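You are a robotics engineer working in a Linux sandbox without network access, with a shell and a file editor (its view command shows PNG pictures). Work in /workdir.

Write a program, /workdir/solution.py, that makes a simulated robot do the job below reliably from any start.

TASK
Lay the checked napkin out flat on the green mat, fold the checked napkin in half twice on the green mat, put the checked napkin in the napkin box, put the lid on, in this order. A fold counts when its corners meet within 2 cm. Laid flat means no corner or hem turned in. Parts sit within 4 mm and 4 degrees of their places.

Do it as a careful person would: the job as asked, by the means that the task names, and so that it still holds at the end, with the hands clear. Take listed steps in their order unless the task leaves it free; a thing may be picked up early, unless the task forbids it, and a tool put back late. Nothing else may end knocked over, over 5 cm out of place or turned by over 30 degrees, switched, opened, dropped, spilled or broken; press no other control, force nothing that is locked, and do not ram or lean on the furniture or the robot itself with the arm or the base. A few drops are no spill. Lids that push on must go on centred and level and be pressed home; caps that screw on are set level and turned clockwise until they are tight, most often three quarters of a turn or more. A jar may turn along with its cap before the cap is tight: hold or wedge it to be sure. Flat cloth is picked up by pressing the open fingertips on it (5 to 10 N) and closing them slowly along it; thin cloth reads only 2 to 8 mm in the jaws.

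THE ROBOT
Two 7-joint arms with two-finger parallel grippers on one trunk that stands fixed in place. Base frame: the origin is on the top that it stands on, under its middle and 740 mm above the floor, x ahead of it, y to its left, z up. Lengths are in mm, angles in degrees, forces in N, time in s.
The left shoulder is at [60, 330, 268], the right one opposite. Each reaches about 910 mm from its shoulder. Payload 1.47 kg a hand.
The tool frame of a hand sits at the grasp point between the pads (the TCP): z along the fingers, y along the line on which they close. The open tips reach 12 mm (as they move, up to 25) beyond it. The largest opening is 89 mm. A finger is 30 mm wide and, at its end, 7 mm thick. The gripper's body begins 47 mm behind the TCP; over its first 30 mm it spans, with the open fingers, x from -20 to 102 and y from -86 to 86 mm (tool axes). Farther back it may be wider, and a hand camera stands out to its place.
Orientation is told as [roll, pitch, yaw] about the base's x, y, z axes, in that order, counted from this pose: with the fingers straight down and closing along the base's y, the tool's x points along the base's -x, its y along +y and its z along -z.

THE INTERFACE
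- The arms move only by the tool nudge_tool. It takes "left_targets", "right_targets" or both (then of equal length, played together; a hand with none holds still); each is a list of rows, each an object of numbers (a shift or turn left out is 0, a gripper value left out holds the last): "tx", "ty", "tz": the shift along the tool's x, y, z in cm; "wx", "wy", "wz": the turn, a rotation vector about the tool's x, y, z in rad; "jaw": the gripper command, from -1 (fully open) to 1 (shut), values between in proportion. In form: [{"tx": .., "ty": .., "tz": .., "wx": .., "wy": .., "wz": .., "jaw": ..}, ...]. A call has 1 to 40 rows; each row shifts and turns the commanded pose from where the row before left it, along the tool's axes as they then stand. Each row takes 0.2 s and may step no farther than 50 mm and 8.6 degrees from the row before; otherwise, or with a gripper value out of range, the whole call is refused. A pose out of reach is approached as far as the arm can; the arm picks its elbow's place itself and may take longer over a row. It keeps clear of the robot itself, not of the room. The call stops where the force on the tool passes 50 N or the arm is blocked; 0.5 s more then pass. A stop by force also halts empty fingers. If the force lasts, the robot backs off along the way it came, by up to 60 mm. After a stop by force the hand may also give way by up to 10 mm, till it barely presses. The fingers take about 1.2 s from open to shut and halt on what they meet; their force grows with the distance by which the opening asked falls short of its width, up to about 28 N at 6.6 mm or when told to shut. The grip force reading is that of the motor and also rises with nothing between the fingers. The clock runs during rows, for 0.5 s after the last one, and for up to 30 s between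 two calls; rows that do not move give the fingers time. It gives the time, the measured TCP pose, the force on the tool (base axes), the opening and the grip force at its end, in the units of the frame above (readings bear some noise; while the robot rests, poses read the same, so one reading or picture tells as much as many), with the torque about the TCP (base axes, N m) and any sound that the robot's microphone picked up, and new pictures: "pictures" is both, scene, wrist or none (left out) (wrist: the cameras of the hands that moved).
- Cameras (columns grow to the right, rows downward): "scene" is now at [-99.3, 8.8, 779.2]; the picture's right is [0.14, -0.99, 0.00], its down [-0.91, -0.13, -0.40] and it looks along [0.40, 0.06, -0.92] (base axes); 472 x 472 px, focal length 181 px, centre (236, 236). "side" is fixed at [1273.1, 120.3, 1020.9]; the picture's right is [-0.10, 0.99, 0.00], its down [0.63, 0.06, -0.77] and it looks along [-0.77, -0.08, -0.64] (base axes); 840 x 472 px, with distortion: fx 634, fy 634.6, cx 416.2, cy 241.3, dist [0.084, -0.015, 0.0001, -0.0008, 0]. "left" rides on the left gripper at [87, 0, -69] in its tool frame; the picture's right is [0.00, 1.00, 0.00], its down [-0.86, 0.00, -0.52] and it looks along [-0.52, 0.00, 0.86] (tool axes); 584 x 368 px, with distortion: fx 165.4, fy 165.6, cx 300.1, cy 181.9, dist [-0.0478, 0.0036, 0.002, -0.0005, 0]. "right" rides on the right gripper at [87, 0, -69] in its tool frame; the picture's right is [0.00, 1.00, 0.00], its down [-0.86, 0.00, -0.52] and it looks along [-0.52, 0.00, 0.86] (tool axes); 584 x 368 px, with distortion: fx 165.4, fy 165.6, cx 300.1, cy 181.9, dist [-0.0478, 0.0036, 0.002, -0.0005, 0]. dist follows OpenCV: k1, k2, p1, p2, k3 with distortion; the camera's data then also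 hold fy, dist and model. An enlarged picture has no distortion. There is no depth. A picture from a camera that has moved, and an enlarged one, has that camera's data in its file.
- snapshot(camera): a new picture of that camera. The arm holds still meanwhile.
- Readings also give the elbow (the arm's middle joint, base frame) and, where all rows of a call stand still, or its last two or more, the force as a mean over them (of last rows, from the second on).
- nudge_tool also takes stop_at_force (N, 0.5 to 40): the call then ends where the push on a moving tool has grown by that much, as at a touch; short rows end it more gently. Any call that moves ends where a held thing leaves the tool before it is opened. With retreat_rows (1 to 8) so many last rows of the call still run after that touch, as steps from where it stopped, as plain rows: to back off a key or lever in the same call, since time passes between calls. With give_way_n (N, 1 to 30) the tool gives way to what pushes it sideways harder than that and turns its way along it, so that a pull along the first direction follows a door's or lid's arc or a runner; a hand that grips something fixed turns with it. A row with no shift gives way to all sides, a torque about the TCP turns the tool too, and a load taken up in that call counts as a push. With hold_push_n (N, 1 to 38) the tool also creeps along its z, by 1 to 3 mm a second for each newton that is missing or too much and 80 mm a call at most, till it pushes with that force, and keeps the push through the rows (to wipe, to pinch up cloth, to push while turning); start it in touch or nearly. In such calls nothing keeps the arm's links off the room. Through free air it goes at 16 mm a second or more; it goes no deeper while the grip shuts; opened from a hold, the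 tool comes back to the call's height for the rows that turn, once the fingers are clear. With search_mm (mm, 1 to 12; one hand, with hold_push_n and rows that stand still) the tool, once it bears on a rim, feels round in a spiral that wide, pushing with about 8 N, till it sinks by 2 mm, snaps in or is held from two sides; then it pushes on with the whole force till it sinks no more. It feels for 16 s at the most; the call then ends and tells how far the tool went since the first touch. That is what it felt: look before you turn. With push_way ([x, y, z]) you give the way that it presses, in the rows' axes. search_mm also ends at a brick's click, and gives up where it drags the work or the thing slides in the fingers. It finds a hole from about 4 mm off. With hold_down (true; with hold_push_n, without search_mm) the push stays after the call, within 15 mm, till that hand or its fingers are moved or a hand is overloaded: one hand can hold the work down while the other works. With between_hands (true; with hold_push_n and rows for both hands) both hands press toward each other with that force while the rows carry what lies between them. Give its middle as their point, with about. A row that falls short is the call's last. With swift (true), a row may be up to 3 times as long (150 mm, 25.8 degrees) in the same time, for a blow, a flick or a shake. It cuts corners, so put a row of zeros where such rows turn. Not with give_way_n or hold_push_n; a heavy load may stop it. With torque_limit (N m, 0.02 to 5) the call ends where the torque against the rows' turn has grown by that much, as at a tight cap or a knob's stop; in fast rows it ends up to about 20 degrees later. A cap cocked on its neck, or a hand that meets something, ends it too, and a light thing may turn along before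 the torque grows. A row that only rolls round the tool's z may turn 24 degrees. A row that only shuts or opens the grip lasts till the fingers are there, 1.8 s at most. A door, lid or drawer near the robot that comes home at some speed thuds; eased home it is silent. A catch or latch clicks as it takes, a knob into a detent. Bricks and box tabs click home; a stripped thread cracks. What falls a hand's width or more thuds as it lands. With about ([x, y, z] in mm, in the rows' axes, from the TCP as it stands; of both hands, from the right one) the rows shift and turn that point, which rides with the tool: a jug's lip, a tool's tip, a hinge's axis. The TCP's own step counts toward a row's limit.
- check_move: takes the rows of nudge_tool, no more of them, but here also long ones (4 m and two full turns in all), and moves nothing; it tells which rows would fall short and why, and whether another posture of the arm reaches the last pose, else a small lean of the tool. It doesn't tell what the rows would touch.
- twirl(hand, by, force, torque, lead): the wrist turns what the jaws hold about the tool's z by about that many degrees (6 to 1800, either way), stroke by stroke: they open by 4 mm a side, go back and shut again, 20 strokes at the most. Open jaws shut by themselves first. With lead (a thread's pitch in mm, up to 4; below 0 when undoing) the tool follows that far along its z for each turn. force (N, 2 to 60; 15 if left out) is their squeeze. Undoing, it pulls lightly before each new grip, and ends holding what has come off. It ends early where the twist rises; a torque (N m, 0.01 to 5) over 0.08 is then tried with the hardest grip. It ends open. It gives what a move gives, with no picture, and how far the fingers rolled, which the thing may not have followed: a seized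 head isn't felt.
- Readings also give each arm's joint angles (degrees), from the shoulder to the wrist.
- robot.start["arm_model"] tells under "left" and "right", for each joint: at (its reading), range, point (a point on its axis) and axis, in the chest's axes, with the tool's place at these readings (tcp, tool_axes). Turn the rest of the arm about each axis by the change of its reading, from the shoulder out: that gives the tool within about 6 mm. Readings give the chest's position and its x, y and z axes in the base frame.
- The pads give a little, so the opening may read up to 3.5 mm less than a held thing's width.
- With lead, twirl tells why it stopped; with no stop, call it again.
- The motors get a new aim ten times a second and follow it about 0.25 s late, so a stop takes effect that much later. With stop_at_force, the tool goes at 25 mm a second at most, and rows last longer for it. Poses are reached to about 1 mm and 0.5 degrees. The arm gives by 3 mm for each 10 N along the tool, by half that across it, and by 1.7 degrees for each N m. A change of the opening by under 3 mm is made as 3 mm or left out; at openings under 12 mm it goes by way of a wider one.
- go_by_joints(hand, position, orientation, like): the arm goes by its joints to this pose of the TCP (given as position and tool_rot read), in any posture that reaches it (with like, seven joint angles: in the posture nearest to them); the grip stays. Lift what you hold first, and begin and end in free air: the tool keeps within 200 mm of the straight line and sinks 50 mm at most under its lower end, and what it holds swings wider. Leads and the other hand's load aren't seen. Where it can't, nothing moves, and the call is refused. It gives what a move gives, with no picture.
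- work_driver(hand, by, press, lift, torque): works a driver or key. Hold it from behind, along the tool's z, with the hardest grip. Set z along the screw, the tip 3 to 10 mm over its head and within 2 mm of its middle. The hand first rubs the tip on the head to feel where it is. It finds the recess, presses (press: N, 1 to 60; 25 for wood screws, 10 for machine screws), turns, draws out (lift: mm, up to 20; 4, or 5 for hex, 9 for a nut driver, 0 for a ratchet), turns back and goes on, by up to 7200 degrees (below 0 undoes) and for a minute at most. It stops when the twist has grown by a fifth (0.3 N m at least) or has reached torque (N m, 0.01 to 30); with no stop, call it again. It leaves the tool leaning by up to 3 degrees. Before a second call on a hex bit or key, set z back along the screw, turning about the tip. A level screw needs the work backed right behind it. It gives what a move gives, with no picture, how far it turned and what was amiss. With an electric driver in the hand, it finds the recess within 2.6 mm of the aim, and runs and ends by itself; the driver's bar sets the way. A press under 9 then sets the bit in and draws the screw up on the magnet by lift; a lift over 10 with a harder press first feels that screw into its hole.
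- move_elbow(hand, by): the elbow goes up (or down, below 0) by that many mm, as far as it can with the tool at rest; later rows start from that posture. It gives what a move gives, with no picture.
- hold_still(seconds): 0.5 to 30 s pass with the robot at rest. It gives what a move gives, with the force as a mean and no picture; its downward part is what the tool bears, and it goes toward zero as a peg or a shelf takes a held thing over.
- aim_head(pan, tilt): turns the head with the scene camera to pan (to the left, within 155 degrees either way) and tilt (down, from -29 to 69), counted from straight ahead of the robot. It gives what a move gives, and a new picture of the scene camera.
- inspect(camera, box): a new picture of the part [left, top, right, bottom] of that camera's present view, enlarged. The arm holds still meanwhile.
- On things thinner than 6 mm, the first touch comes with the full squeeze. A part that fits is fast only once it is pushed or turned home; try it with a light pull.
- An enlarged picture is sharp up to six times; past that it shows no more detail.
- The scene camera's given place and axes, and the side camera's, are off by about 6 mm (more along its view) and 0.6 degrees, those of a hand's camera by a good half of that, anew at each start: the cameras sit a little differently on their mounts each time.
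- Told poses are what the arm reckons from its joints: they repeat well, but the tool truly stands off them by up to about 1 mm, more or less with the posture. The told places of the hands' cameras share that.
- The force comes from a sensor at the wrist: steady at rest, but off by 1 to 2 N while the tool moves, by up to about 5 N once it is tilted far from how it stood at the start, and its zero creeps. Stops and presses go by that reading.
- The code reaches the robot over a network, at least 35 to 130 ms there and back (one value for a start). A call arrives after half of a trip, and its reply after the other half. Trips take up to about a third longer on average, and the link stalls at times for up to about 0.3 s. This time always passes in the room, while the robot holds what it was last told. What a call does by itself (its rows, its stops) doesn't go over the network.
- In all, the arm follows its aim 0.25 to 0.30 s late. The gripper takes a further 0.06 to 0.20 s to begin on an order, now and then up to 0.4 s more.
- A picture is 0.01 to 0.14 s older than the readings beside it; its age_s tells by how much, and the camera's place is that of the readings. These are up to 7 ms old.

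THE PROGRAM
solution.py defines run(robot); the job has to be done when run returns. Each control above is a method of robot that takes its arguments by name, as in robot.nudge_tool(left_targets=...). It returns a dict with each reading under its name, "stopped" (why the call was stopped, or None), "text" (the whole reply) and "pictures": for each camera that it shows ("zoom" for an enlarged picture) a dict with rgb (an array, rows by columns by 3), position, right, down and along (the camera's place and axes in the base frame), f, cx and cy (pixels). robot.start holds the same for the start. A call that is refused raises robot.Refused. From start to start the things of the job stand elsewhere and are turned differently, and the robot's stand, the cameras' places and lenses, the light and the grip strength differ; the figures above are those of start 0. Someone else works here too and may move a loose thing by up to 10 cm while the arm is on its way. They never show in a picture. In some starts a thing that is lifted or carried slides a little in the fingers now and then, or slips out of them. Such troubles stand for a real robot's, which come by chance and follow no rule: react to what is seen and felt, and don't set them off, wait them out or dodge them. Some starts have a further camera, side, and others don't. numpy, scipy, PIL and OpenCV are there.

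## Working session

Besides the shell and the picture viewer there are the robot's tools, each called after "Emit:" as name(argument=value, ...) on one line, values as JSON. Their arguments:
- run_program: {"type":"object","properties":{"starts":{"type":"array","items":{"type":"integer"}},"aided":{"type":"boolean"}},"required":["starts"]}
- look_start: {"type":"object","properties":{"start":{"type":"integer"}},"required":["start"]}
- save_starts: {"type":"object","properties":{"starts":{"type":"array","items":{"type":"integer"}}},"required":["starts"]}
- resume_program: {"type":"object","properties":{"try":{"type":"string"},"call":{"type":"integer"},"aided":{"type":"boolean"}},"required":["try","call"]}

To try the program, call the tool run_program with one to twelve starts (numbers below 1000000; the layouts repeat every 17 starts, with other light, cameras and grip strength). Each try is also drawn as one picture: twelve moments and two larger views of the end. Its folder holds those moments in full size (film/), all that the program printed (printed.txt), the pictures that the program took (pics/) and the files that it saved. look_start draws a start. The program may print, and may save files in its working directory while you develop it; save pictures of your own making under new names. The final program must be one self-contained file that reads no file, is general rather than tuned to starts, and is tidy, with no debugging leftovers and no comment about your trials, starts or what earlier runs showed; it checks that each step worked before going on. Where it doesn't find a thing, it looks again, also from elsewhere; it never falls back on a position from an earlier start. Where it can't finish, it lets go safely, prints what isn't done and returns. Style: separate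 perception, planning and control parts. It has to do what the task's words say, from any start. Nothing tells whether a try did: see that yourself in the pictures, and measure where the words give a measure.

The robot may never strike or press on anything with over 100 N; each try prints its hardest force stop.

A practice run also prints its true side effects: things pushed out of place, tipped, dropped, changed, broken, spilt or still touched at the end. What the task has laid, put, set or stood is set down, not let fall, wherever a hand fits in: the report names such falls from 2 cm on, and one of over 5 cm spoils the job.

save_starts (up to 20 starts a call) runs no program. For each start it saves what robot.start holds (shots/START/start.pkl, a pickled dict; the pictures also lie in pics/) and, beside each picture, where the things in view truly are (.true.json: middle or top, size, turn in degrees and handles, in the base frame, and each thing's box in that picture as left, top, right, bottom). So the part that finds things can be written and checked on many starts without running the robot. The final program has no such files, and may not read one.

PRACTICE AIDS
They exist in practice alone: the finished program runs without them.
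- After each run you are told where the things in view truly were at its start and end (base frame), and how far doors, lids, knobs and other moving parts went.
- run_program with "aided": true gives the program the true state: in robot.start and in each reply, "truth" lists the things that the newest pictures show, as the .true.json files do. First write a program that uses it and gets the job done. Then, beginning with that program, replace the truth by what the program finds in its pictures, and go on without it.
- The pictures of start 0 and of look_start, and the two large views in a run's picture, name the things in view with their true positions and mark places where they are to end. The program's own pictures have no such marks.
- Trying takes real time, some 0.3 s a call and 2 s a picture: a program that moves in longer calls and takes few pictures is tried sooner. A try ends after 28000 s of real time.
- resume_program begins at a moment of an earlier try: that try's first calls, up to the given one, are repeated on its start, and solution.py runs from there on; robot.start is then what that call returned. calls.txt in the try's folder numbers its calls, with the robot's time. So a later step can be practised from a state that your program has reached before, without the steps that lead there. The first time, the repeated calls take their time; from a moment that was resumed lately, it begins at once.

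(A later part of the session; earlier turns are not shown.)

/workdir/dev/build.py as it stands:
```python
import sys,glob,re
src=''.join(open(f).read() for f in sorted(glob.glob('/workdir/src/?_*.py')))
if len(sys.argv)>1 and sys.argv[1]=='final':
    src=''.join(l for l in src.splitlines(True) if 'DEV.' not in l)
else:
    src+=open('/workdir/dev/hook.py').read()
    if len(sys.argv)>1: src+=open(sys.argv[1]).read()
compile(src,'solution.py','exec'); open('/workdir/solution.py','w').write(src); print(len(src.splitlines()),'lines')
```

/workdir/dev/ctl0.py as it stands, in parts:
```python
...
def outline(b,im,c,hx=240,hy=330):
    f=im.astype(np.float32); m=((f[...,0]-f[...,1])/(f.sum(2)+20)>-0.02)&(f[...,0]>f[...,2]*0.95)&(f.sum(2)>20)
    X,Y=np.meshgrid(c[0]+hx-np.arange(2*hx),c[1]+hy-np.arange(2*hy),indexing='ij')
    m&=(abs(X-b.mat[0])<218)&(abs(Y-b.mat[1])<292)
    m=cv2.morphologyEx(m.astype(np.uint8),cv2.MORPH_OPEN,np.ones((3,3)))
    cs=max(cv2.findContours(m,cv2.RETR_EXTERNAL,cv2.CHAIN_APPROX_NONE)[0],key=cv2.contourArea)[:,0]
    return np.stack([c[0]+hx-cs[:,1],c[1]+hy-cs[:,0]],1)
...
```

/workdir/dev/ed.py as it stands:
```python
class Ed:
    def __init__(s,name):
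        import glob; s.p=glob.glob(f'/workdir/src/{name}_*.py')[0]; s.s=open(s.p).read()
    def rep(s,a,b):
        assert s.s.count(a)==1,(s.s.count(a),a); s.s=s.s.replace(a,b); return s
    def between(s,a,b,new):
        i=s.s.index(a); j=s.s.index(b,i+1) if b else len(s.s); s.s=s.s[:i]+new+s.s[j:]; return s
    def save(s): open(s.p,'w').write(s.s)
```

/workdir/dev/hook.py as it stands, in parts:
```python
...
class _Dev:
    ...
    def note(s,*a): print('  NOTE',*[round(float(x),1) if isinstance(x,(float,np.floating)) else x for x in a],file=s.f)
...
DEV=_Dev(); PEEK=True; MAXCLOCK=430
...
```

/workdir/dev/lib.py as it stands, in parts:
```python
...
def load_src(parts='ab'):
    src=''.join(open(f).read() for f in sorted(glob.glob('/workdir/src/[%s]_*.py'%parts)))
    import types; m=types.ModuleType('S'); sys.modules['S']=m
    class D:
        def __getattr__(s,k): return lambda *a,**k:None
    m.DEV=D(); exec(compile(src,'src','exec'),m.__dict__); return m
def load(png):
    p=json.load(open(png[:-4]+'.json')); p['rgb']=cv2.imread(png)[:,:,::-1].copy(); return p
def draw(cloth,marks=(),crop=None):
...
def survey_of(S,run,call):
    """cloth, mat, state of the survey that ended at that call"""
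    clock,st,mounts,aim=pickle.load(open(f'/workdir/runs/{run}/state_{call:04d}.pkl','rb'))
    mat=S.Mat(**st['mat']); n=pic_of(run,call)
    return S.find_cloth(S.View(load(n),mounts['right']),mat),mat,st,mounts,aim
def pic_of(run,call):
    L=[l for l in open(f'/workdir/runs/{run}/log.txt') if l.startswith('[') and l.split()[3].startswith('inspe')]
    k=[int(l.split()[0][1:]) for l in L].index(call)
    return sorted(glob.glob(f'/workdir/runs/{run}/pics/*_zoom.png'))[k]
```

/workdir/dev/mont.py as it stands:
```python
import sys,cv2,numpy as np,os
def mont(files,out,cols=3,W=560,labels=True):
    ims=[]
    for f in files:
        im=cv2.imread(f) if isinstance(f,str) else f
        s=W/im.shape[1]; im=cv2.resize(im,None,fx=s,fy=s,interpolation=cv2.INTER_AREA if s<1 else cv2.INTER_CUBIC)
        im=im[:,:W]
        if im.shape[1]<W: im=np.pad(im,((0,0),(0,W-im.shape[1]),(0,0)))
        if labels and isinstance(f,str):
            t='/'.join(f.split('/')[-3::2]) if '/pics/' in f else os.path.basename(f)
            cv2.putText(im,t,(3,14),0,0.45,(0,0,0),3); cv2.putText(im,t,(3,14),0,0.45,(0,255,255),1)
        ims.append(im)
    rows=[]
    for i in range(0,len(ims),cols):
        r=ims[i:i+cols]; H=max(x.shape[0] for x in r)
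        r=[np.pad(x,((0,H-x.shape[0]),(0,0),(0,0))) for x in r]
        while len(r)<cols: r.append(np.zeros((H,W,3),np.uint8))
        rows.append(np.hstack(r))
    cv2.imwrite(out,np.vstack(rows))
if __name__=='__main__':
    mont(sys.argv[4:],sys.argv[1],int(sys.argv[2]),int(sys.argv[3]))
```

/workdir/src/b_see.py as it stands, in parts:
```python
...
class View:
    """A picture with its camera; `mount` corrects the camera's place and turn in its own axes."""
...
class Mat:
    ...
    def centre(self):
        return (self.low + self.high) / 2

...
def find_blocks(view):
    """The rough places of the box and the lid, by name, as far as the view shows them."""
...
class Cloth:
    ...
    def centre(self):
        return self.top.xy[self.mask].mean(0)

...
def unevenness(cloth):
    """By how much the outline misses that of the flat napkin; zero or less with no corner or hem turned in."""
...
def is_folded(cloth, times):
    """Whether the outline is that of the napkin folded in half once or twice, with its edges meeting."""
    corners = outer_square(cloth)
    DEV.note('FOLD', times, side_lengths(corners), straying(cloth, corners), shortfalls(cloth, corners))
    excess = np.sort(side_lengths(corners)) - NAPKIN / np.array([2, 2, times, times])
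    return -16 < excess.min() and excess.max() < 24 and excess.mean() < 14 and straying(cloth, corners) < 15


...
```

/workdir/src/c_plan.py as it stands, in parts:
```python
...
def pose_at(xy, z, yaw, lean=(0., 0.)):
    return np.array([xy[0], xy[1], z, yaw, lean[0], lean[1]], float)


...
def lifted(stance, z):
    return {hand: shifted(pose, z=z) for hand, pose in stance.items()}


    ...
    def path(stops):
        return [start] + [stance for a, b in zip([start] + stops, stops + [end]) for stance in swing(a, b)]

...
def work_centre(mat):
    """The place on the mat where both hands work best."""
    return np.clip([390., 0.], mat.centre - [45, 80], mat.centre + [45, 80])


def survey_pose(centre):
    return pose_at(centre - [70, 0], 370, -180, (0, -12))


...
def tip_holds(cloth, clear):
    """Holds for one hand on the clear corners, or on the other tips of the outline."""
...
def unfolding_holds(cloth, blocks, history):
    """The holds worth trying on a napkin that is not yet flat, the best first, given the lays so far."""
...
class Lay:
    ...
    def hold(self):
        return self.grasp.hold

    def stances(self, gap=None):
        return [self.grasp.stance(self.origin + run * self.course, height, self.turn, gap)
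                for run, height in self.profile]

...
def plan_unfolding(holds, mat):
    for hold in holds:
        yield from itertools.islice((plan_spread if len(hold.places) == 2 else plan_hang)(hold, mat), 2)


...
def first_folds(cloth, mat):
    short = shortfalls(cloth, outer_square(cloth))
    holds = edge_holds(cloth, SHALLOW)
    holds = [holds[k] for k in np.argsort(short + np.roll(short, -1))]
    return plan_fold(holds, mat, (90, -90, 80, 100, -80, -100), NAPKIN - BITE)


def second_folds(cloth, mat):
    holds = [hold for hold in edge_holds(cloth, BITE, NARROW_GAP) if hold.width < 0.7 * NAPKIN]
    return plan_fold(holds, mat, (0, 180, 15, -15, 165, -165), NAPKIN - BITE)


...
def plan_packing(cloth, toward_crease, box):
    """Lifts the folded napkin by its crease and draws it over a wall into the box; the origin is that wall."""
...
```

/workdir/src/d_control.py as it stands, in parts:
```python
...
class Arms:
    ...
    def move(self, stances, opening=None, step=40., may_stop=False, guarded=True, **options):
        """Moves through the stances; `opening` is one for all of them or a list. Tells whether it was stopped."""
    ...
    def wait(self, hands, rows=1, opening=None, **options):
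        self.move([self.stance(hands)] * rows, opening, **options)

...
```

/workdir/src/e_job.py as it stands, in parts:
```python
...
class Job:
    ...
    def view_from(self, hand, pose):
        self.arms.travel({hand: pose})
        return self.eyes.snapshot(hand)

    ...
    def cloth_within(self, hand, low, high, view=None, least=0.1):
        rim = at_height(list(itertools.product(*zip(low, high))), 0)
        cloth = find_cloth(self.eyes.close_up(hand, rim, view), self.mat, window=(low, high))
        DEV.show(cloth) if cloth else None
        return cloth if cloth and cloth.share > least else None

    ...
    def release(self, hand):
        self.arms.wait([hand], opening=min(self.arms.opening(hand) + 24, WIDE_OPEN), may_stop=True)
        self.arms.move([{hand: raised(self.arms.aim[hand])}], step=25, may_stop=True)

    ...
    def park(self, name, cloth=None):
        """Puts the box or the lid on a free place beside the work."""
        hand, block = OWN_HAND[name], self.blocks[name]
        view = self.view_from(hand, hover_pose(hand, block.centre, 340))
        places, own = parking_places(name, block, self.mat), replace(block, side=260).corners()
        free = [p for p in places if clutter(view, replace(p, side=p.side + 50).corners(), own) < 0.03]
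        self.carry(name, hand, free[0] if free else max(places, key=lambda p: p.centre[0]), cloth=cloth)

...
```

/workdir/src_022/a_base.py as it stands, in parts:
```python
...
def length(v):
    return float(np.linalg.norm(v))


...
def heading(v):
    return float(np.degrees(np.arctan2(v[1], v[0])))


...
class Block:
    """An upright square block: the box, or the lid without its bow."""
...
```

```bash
            shift = np.clip(middle, work_centre(self.mat) - 70, work_centre(self.mat) + 70) - middle
            over = arms.stance(holding, shift)
            arms.move([over, {hand: pose_at(pose, TIP + 12, pose[3]) for hand, pose in over.items()}], step=25, **anyway)
            arms.wait(holding, 2, 30, **anyway)
            arms.move([{hand: raised(arms.aim[hand]) for hand in holding}], **anyway)

    def approach(self, lays, opening=None):
        """Brings the hands over the grasp of the first of the lays that the robot can carry out."""
        for lay in itertools.islice(lays, 12):
            start = lay.grasp.stance(lay.grasp.middle, 0)
            try:
                self.arms.travel(lifted(start, FREE_HEIGHT - TIP), opening or PINCH_OPENINGS[lay.hold.kind])
            except Setback as setback:
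                DEV.note('SETBACK approach', setback)
                continue
            if self.arms.reaches([start] + lay.lift() + lay.stances()):
                DEV.plan(lay)
                return lay
        raise Setback('the napkin is out of reach')

    def lay_out(self, lay):
        """Lifts the napkin by a hold, draws it taut between the hands and trails it out on the mat."""
        arms, hands = self.arms, lay.grasp.yaws
        arms.pinch(lay.grasp)
        arms.move(lay.lift())
        gap = arms.stretch(lay.hold.width - 2 * INSET + 14) if len(hands) == 2 else arms.wait(hands, 3)
        DEV.note('gap', lay.grasp.gap, '->', gap)
        arms.move(lay.stances(gap), step=25)
        if lay.hold.kind == 'hem':
            arms.smooth_out(hands, 25 * lay.course)
        else:
            arms.move([arms.stance(hands)] * 3 + [arms.stance(hands, z=40)], PINCH_OPENINGS[lay.hold.kind], step=15)
        self.history.append(lay)

    def sweep_edges(self, cloth):
        for hold in sweeping_holds(cloth):
            grasp = next(grasps_for(hold), None)
            if grasp is not None:
                DEV.note('plan sweep', hold.places)
                self.arms.travel({hand: raised(pose) for hand, pose in grasp.pinning(14, 0).items()}, 14)
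                self.arms.sweep(grasp, 74)

    def lay_flat(self):
        """Unfolds the napkin until it lies flat on the mat, and gives it as it then lies."""
        touches = setbacks = 0
        swept = False
        for attempt in range(30):
            try:
                cloth = self.survey()
                DEV.stage(self, 'unfold')
                flaw = unevenness(cloth)
                if flaw <= max(touches - 2, 0) and self.mat.margin(outer_square(cloth)) > 0:
                    return cloth
                touches += flaw < 30
                swept = flaw < 30 and not swept and bool(self.history) and self.history[-1].hold.kind == 'hem'
                if swept:
                    self.sweep_edges(cloth)
                else:
                    holds = unfolding_holds(cloth, self.blocks, self.history)
                    self.lay_out(self.approach(plan_unfolding(holds[setbacks % len(holds):], self.mat)))
                setbacks = 0
            except Setback as setback:
                DEV.note('SETBACK', setback)
                setbacks += 1
                self.let_go()
        raise GiveUp('the napkin would not lie flat')

    # ----- folding --------------------------------------------------------------------

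    def lower_corners(self, lay, guesses, leeway):
        """The corners of the half that lies on the mat, each seen by the hand that will come down on it."""
        corners = []
        for hand, guess, other in zip(lay.grasp.yaws, guesses, guesses[::-1]):
            cloth = self.cloth_within(hand, guess - 95, guess + 95, least=0.02)
            corner = cloth and cloth.corner_near(guess, lay.course, normal_toward(lay.course, other - guess), leeway)
            DEV.note('lower', hand, corner, 'guess', guess)
            if corner is None or length(corner - guess) > 2 * leeway:
                raise Setback('a lower corner is not to be seen')
            corners.append(corner)
        return corners

    def fold_over(self, lay, weights):
        """With the edge in hand, trails the free half onto the mat and lays the edge onto its corners."""
        self.arms.move(lay.lift(), step=35)
        self.arms.wait(HANDS, 4)
        self.arms.move(lay.stances(), step=18)
        run, height = lay.profile[-1]
        planned = lay.grasp.stance(lay.origin, 0, lay.turn, lay.hold.width)
        lower = self.lower_corners(lay, [pose[:2] for pose in planned.values()], leeway=45)
        aimed = aim_at_corners(lay, lower, weights)
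        run = (lay.origin + run * lay.course - aimed.origin) @ aimed.course
        self.arms.move(replace(aimed, profile=[(0.5 * run + 6, 0.55 * height), (16, 18)]).stances(), step=15)
        aimed = aim_at_corners(lay, self.lower_corners(lay, lower, leeway=20), weights)
        self.arms.move(replace(aimed, profile=[(4, 8), (0, 4)]).stances(), step=8)
        DEV.note('landed', aimed.origin, aimed.course)
        DEV.peek(self.arms, 'landed')
        self.arms.let_fall_outward(HANDS, aimed.course)
        DEV.peek(self.arms, 'released')
        self.arms.sweep(flattening_grasp(aimed), 66)
        DEV.peek(self.arms, 'swept')
        return self.survey()

    def fold_once(self, cloth):
        """Gives the folded napkin and the way from its hems to its crease."""
        lay = self.approach(first_folds(cloth, self.mat))
        self.arms.pinch(lay.grasp)
        cloth = self.fold_over(lay, weights=(1, 1) / np.float64(2))
        DEV.stage(self, 'folded once', lay.course)
        if not is_folded(cloth, 1):
            raise Setback('the first fold is askew')
        return cloth, lay.course

    def fold_again(self, cloth, toward_crease):
        """Folds the other way, aiming at the corner on the side where all four corners are to meet."""
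        lay = self.approach(second_folds(cloth, self.mat), BITE + 10)
        self.arms.scoop(lay.grasp, thickness=1.6)
        weights = [0.8 if (place - lay.grasp.middle) @ toward_crease < 0 else 0.2 for place in lay.hold.places]
        cloth = self.fold_over(lay, weights)
        DEV.stage(self, 'folded twice', lay.course)
        if not is_folded(cloth, 2):
            raise Setback('the second fold is askew')
        return cloth, lay.course

    # ----- packing --------------------------------------------------------------------

    def pack(self, cloth, toward_crease):
        box = self.locate('box', 'left')
        lay = self.approach(plan_packing(cloth, toward_crease, box), PACKING_BITE + 10)
        self.arms.scoop(lay.grasp, thickness=3.2)
        self.arms.move(lay.lift(), step=30)
        DEV.peek(self.arms, 'hanging')
        self.arms.move(lay.stances(), step=15)
        self.arms.let_fall_outward(lay.grasp.yaws, -lay.course)
        box = self.locate('box', 'left')
        view = self.view_from('left', hover_pose('left', box.centre - 87 * unit(box.centre - SHOULDER['left']), 260))
        DEV.stage(self, 'packed')
        DEV.save(view, 'packed')
        if not lies_in_box(view, box):
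            raise Setback('the napkin does not lie folded in the box')

    def fold_and_pack(self):
        for attempt in range(4):
            try:
                self.done = 0
                cloth = self.lay_flat()
                self.done, self.history = 1, []
                cloth, toward_crease = self.fold_once(cloth)
                self.done = 2
                cloth, toward_crease = self.fold_again(cloth, toward_crease)
                self.done = 3
                self.pack(cloth, toward_crease)
                self.done = 4
                return
            except Setback as setback:
                DEV.note('SETBACK round', setback)
                self.let_go()
        raise GiveUp('the napkin would not stay as it was laid')

    # ----- closing the box ------------------------------------------------------------

    def lid_in_hand(self, hand, lid, grip):
        """Measures where the lid hangs in the fingers."""
        pose = self.arms.measured(hand)
        rise = pose[2] - grip[2]
        expected = replace(carried(lid, grip, pose), foot=rise, top=LID.top + rise)
        fitted = fit_block([self.eyes.snapshot(hand).picture], expected, self.eyes.mounts[hand], reaches=(14, 6, 3))
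        DEV.note('in hand', expected.centre, expected.yaw, fitted and (fitted[0].centre, fitted[0].yaw))
        return fitted[0] if fitted else expected

    def put_lid_on(self, hand):
        """Tells whether the lid went home; if it did not, it is put back on the table."""
        arms, box, lid = self.arms, self.locate('box', hand), self.locate('lid', hand)
        plan = plan_capping(lid, box, hand)
        if plan is None:
            raise Setback('the lid is out of reach')
        grip, seat = plan
        self.take('lid', hand, grip)
        route = [{hand: shifted(riding_pose(grip, lid, place), z=z)} for place, z in plan_lid_route(lid, seat, box, self.mat)]
        try:
            arms.move(route + route[-1:], step=25)
        finally:
            self.blocks['lid'] = carried(lid, grip, arms.aim[hand])
        over = riding_pose(arms.measured(hand), self.lid_in_hand(hand, lid, grip), seat)
        arms.move([{hand: over}])
        arms.move([{hand: pose_at(over, grip[2] + 15, over[3])}], step=3, may_stop=True, stop_at_force=6)
        for force in (8, 18):
            arms.wait([hand], 5, hold_push_n=force)
            DEV.note('skirt', arms.measured(hand)[2] - grip[2])
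        seated = arms.measured(hand)[2] - grip[2] < 25
        if not seated:
            arms.move([{hand: over}] + route[::-1], step=25)
            arms.move([{hand: grip}], step=3, may_stop=True, stop_at_force=3)
            self.blocks['lid'] = lid
        self.release(hand)
        return seated

    def close_box(self):
        """Brings the box back to where it stood and puts the lid on, handing the lid over if need be."""
        self.carry('box', 'left', self.homes.get('box', self.blocks['box']))
        DEV.stage(self, 'box home')
        for attempt in range(5):
            hand = next((h for h in HANDS[::-1] if plan_capping(self.blocks['lid'], self.blocks['box'], h)), None)
            try:
                if hand is None:
                    self.carry('lid', 'right', relay_place(self.blocks['lid'], self.blocks['box'], self.mat))
                elif self.put_lid_on(hand):
                    self.done = 5
                    return
            except Setback as setback:
                DEV.note('SETBACK lid', setback)
                self.release(hand or 'right')
        raise GiveUp('the lid would not go on')


def run(robot):
    job = Job(robot)
    try:
        job.clear_mat()
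        job.fold_and_pack()
        job.close_box()
        job.arms.travel({})
    except (Setback, GiveUp) as reason:
        DEV.note('TROUBLE', reason)
        job.let_go()
        if job.done < len(STEPS):
            print(f'Not done: {", ".join(STEPS[job.done:])}; {reason}.')
''')
e.rep("weights=(1, 1) / np.float64(2)","weights=(0.5, 0.5)")
e.save()

h=open('/workdir/dev/hook.py').read()
h=h.replace("if marks is None: s.k+=1","if marks is None: s.k+=1; s.cloth=cloth")
h=h.replace("    def stage(s,job,name):\n        st={k:v for k,v in job.__dict__.items() if k not in('arms','eyes')}",
"""    def plan(s,lay):
        s.show(s.cloth,lay.hold.places,f"{lay.hold.kind} w{lay.hold.width:.0f} {''.join(h[0] for h in lay.grasp.yaws)} t{lay.turn:.0f} c{heading(lay.course):.0f} {lay.profile[0][0]:.0f}")
    def save(s,view,tag): cv2.imwrite(f'peek_{s.n+s.base:04d}_{tag}.png',view.picture['rgb'][:,:,::-1])
    def stage(s,job,name,extra=None):
        if s.clock>MAXCLOCK and name=='unfold': raise GiveUp('dev time cap')
        st={k:v for k,v in job.__dict__.items() if k not in('arms','eyes')}; st['extra']=extra
        st['history']=[(l.hold.__dict__,l.grasp.yaws,l.turn,l.course,l.origin,l.profile) for l in job.history]""")
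h=h.replace("        s.note('restored'","        job.history=[Lay(Grasp(Hold(**a),y),*r) for a,y,*r in st.get('history',[])]\n        s.note('restored'")
h=h.replace("PEEK=True","PEEK=True; MAXCLOCK=430")
open('/workdir/dev/hook.py','w').write(h)
E
cd dev && python3 e27.py && cd .. && python3 dev/build.py && python3 -m pyflakes solution.py 2>&1 | head; grep -n "\.area\|PINCH_OPENING\b\|SCOOP_OPENING\|check_grip\|flat_corners\|set_cloth_down" solution.py
```

```text
1850 lines
python3.13: No module named pyflakes
```

```bash
cd /workdir && cat > dev/e28.py <<'E'
from ed import Ed
c=Ed('c')
c.rep('''def tip_holds(cloth, clear):
    """Holds for one hand on the clear corners, or on the other tips of the outline."""
    def promise(corner):
        return corner.quality + length(corner.place - cloth.centre) / 150
''','''def tip_holds(cloth, clear, last):
    """Holds for one hand on the clear corners, or on the other tips of the outline; those that trailed first."""
    def promise(corner):
        trailed = last is not None and (corner.place - cloth.centre) @ last.course < 0
        return corner.quality + length(corner.place - cloth.centre) / 150 + 0.5 * trailed
''')
c.rep("tip_holds(cloth, clear=False)","tip_holds(cloth, False, last)").rep("tip_holds(cloth, clear=True)","tip_holds(cloth, True, last)")
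c.save()
d=Ed('d')
d.rep("self.move([lifted(stances[0], 18), lifted(stances[0], 4)], openings[0])","self.move([lifted(stances[0], 34), lifted(stances[0], 4)], openings[0], step=25)")
d.rep("[self.stance(hands, -14 * inward, 24)]","[self.stance(hands, -14 * inward, 32)]")
d.save()
e=Ed('e')
e.between("        for shift in ((0, 0), (0, 0), (-30, -120)","            if cloth:\n                return cloth",'''        for shift in ((0, 0), (-30, -120), (-30, 100)):
            pose = survey_pose(work_centre(self.mat) + shift)
            view = self.view_from('right', pose)
            for name, block in intruders(find_blocks(view), self.blocks, self.mat).items():
                DEV.note('MOVED', name, block)
                self.blocks[name] = block
                self.park(name)
                view = self.view_from('right', pose)
            cloth = self.cloth_within('right', self.mat.low - 30, self.mat.high + 30, view)
''')
e.rep('''    def carry(self, name''','''    def set_down(self, hand):
        """Lowers the box or the lid, if a hand still holds it, until it stands, and lets go."""
        self.arms.wait([hand], 3, may_stop=True)
        pose = self.arms.aim[hand]
        if self.arms.holds(hand) and self.arms.squeezes(hand):
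            self.arms.move([{hand: pose_at(pose, 38, pose[3])}], step=3, may_stop=True, stop_at_force=3)
        self.release(hand)

    def carry(self, name''')
e.rep('''                DEV.note('SETBACK', setback)
                self.release(hand)''','''                DEV.note('SETBACK', setback)
                self.set_down(hand)''')
e.rep("self.release(hand or 'right')","self.set_down(hand or 'right')")
e.rep('''        for attempt in range(5):
            hand = next(''','''        for attempt in range(7):
            hand = next(''')
e.save()
d=Ed('d')
d.rep('''    def stance(self, hands,''','''    def squeezes(self, hand):
        return self.readings[f'{hand}_gripper_force'] > 10

    def stance(self, hands,''').save()
c=Ed('c')
c.rep('''def plan_capping(''','''def intruders(seen, known, mat):
    """Those of the blocks in sight that have come nearer to the work than they were."""
    def distance(block):
        return abs(block.centre[1] - work_centre(mat)[1])

    return {name: block for name, block in seen.items() if distance(block) < min(distance(known[name]), 385) - 35}


def plan_capping(''').save()
E
cd dev && python3 e28.py && cd .. && python3 dev/build.py && cat > dev/t27.py <<'E'
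from lib import *
import time,itertools
S=load_src('abc')
for run in sys.argv[1:]:
    hist=[]
    for f in sorted(glob.glob(f'/workdir/runs/{run}/state_*.pkl')):
        call=int(f[-8:-4])
        try: cloth,mat,st,mounts,aim=survey_of(S,run,call)
        except Exception as e: continue
        blocks={k:S.Block(**v) for k,v in st['blocks'].items()}
        t=time.time()
        if not hist:
            n=pic_of(run,call); k=int(os.path.basename(n)[:3]); sn=glob.glob(f'/workdir/runs/{run}/pics/{k-1:03d}_right.png')
            if sn: print('  blocks',{k:(v.centre-blocks[k].centre) for k,v in S.find_blocks(S.View(load(sn[0]),mounts['right'])).items()},round(time.time()-t,1))
        t=time.time()
        holds=S.unfolding_holds(cloth,blocks,hist); lay=next(S.plan_unfolding(holds,mat),None)
        u=S.unevenness(cloth)
        print(run,call,'share %.2f flaw %.0f'%(cloth.share,u),[h.kind[0]+str(int(h.depth)) for h in holds][:7],lay and (lay.hold.kind,[id(h) for h in holds].index(id(lay.hold)),round(lay.turn),round(S.heading(lay.course)),round(lay.profile[0][0])),round(time.time()-t,1))
        if u<=0:
            t=time.time(); l=next(S.first_folds(cloth,mat),None); print('   fold1',l and (l.turn,l.course,l.origin,l.hold.width),round(time.time()-t,1))
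        if S.is_folded(cloth,1):
            t=time.time(); l=next(S.second_folds(cloth,mat),None); print('   fold2',l and (l.turn,l.course,l.origin,l.hold.width),round(time.time()-t,1))
        if S.is_folded(cloth,2):
            t=time.time(); l=next(S.plan_packing(cloth,np.array([1.,0]),blocks['box']),None); print('   pack',l and (l.turn,l.course,l.origin,l.hold.width),round(time.time()-t,1))
        if lay: hist.append(lay); cv2.imwrite(f'/tmp/t_{run}_{call:03d}.png',draw(cloth,lay.hold.places))
E
cd dev && rm -f /tmp/t_*.png; python3 t27.py 022_start0 022_start4 022_start9 022_start12 022_start14 022_start15 022_start7
```

```text
1870 lines
  blocks {'box': array([-0.4, -1.6]), 'lid': array([0. , 9.8])} 0.1
022_start0 73 share 0.23 flaw 186 ['h39', 't39', 't39', 't39', 't39', 't39', 't39'] ('heap', 0, -172, 90, -450) 0.1
022_start0 87 share 0.43 flaw 230 ['l39', 'l39', 't39', 't39', 't39', 't39', 't39'] ('tip', 2, -159, 90, -450) 0.2
022_start0 100 share 0.63 flaw 87 ['l39', 'l39', 'l39', 'l39', 't39', 't39', 't39'] ('loose', 2, 44, 180, -344) 0.6
022_start0 107 share 0.63 flaw 87 ['l39', 'l39', 'l39', 'l39', 't39', 't39', 't39'] ('loose', 0, 47, 180, -344) 0.2
022_start0 114 share 0.63 flaw 87 ['l39', 'l39', 'l39', 'l39', 't39', 't39', 't39'] ('loose', 0, -40, 90, -304) 0.3
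022_start0 127 share 0.89 flaw 34 ['h15', 'h15', 'h15', 'h15', 'h15', 'h15', 'h15'] ('hem', 0, -92, 180, -368) 0.4
022_start0 142 share 0.88 flaw 41 ['h15', 'h15', 'h15', 'h15', 'h15', 'h15', 'l39'] ('hem', 0, -2, 0, -288) 0.4
022_start0 158 share 0.92 flaw 40 ['h15', 'h15', 'h15', 'h15', 'l39', 'h15', 'h15'] ('hem', 1, -3, 0, -288) 0.4
022_start0 174 share 0.99 flaw 26 ['h15', 'h15', 'h15', 'h15', 'h15', 'h15', 'h15'] ('hem', 1, -1, 0, -288) 0.4
022_start0 189 share 0.98 flaw 16 ['h15', 'h15', 'h15', 'h15', 'h15', 'h15', 'l39'] ('hem', 0, -91, 180, -368) 0.3
022_start0 230 share 0.75 flaw 65 ['l39', 't39', 't39', 'h39'] ('loose', 0, 94, 180, -344) 0.3
  blocks {'box': array([ 5.5, -0.9]), 'lid': array([-8.2, 13. ])} 0.1
022_start4 73 share 0.24 flaw 217 ['h39', 't39', 't39', 't39', 't39', 't39', 't39'] ('heap', 0, -155, 90, -450) 0.1
022_start4 87 share 0.55 flaw 135 ['l21', 'l39', 'l39', 'l39', 't39', 't39', 't39'] ('loose', 1, -10, 0, -256) 0.2
022_start4 151 share 0.55 flaw 158 ['t39', 't39', 't39', 'h39'] ('tip', 1, -28, 90, -450) 0.2
  blocks {'box': array([-0.2, -1.7]), 'lid': array([ 0.4, 12.3])} 0.1
022_start9 73 share 0.24 flaw 165 ['h39', 't39', 't39', 't39', 't39', 't39', 't39'] ('heap', 0, -160, 90, -450) 0.1
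022_start9 86 share 0.43 flaw 154 ['l21', 'l39', 'l39', 'l39', 't39', 't39', 't39'] ('loose', 1, 8, 180, -296) 0.2
022_start9 99 share 0.47 flaw 223 ['l39', 'l39', 'l39', 't39', 't39', 't39', 'h39'] ('loose', 0, 36, 0, -304) 0.2
022_start9 114 share 0.94 flaw 31 ['h15', 'h15', 'h15', 'h15', 'h15', 'h15', 'l39'] ('hem', 0, -4, 180, -368) 0.3
022_start9 129 share 1.03 flaw -0 ['h15', 'h15', 'h15', 'h15', 'h15', 'h15', 'l39'] ('hem', 0, 89, 180, -368) 0.3
   fold1 (-1.1715573735817202, array([ 0., -1.]), array([360.,  77.]), 313.1416702948246) 0.1
022_start9 151 share 0.53 flaw 151 ['l39', 'l39', 'l39', 'l39', 't39', 't39', 't39'] ('loose', 0, 90, 180, -344) 0.3
   fold2 (1.900538967392805, array([-1.,  0.]), array([437.,  -0.]), 150.78750288457752) 0.0
022_start9 173 share 0.29 flaw 143 ['t39', 't39', 't39', 't39', 'h39'] ('tip', 0, 37, 90, -450) 0.1
   pack (81.39019579376895, array([0., 1.]), array([338.2, 287.7]), 166.34883815820416) 0.0Traceback (most recent call last):
  File "/workdir/dev/t27.py", line 16, in <module>
    holds=S.unfolding_holds(cloth,blocks,hist); lay=next(S.plan_unfolding(holds,mat),None)
  File "src", line 997, in unfolding_holds
AttributeError: 'NoneType' object has no attribute 'share'
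```

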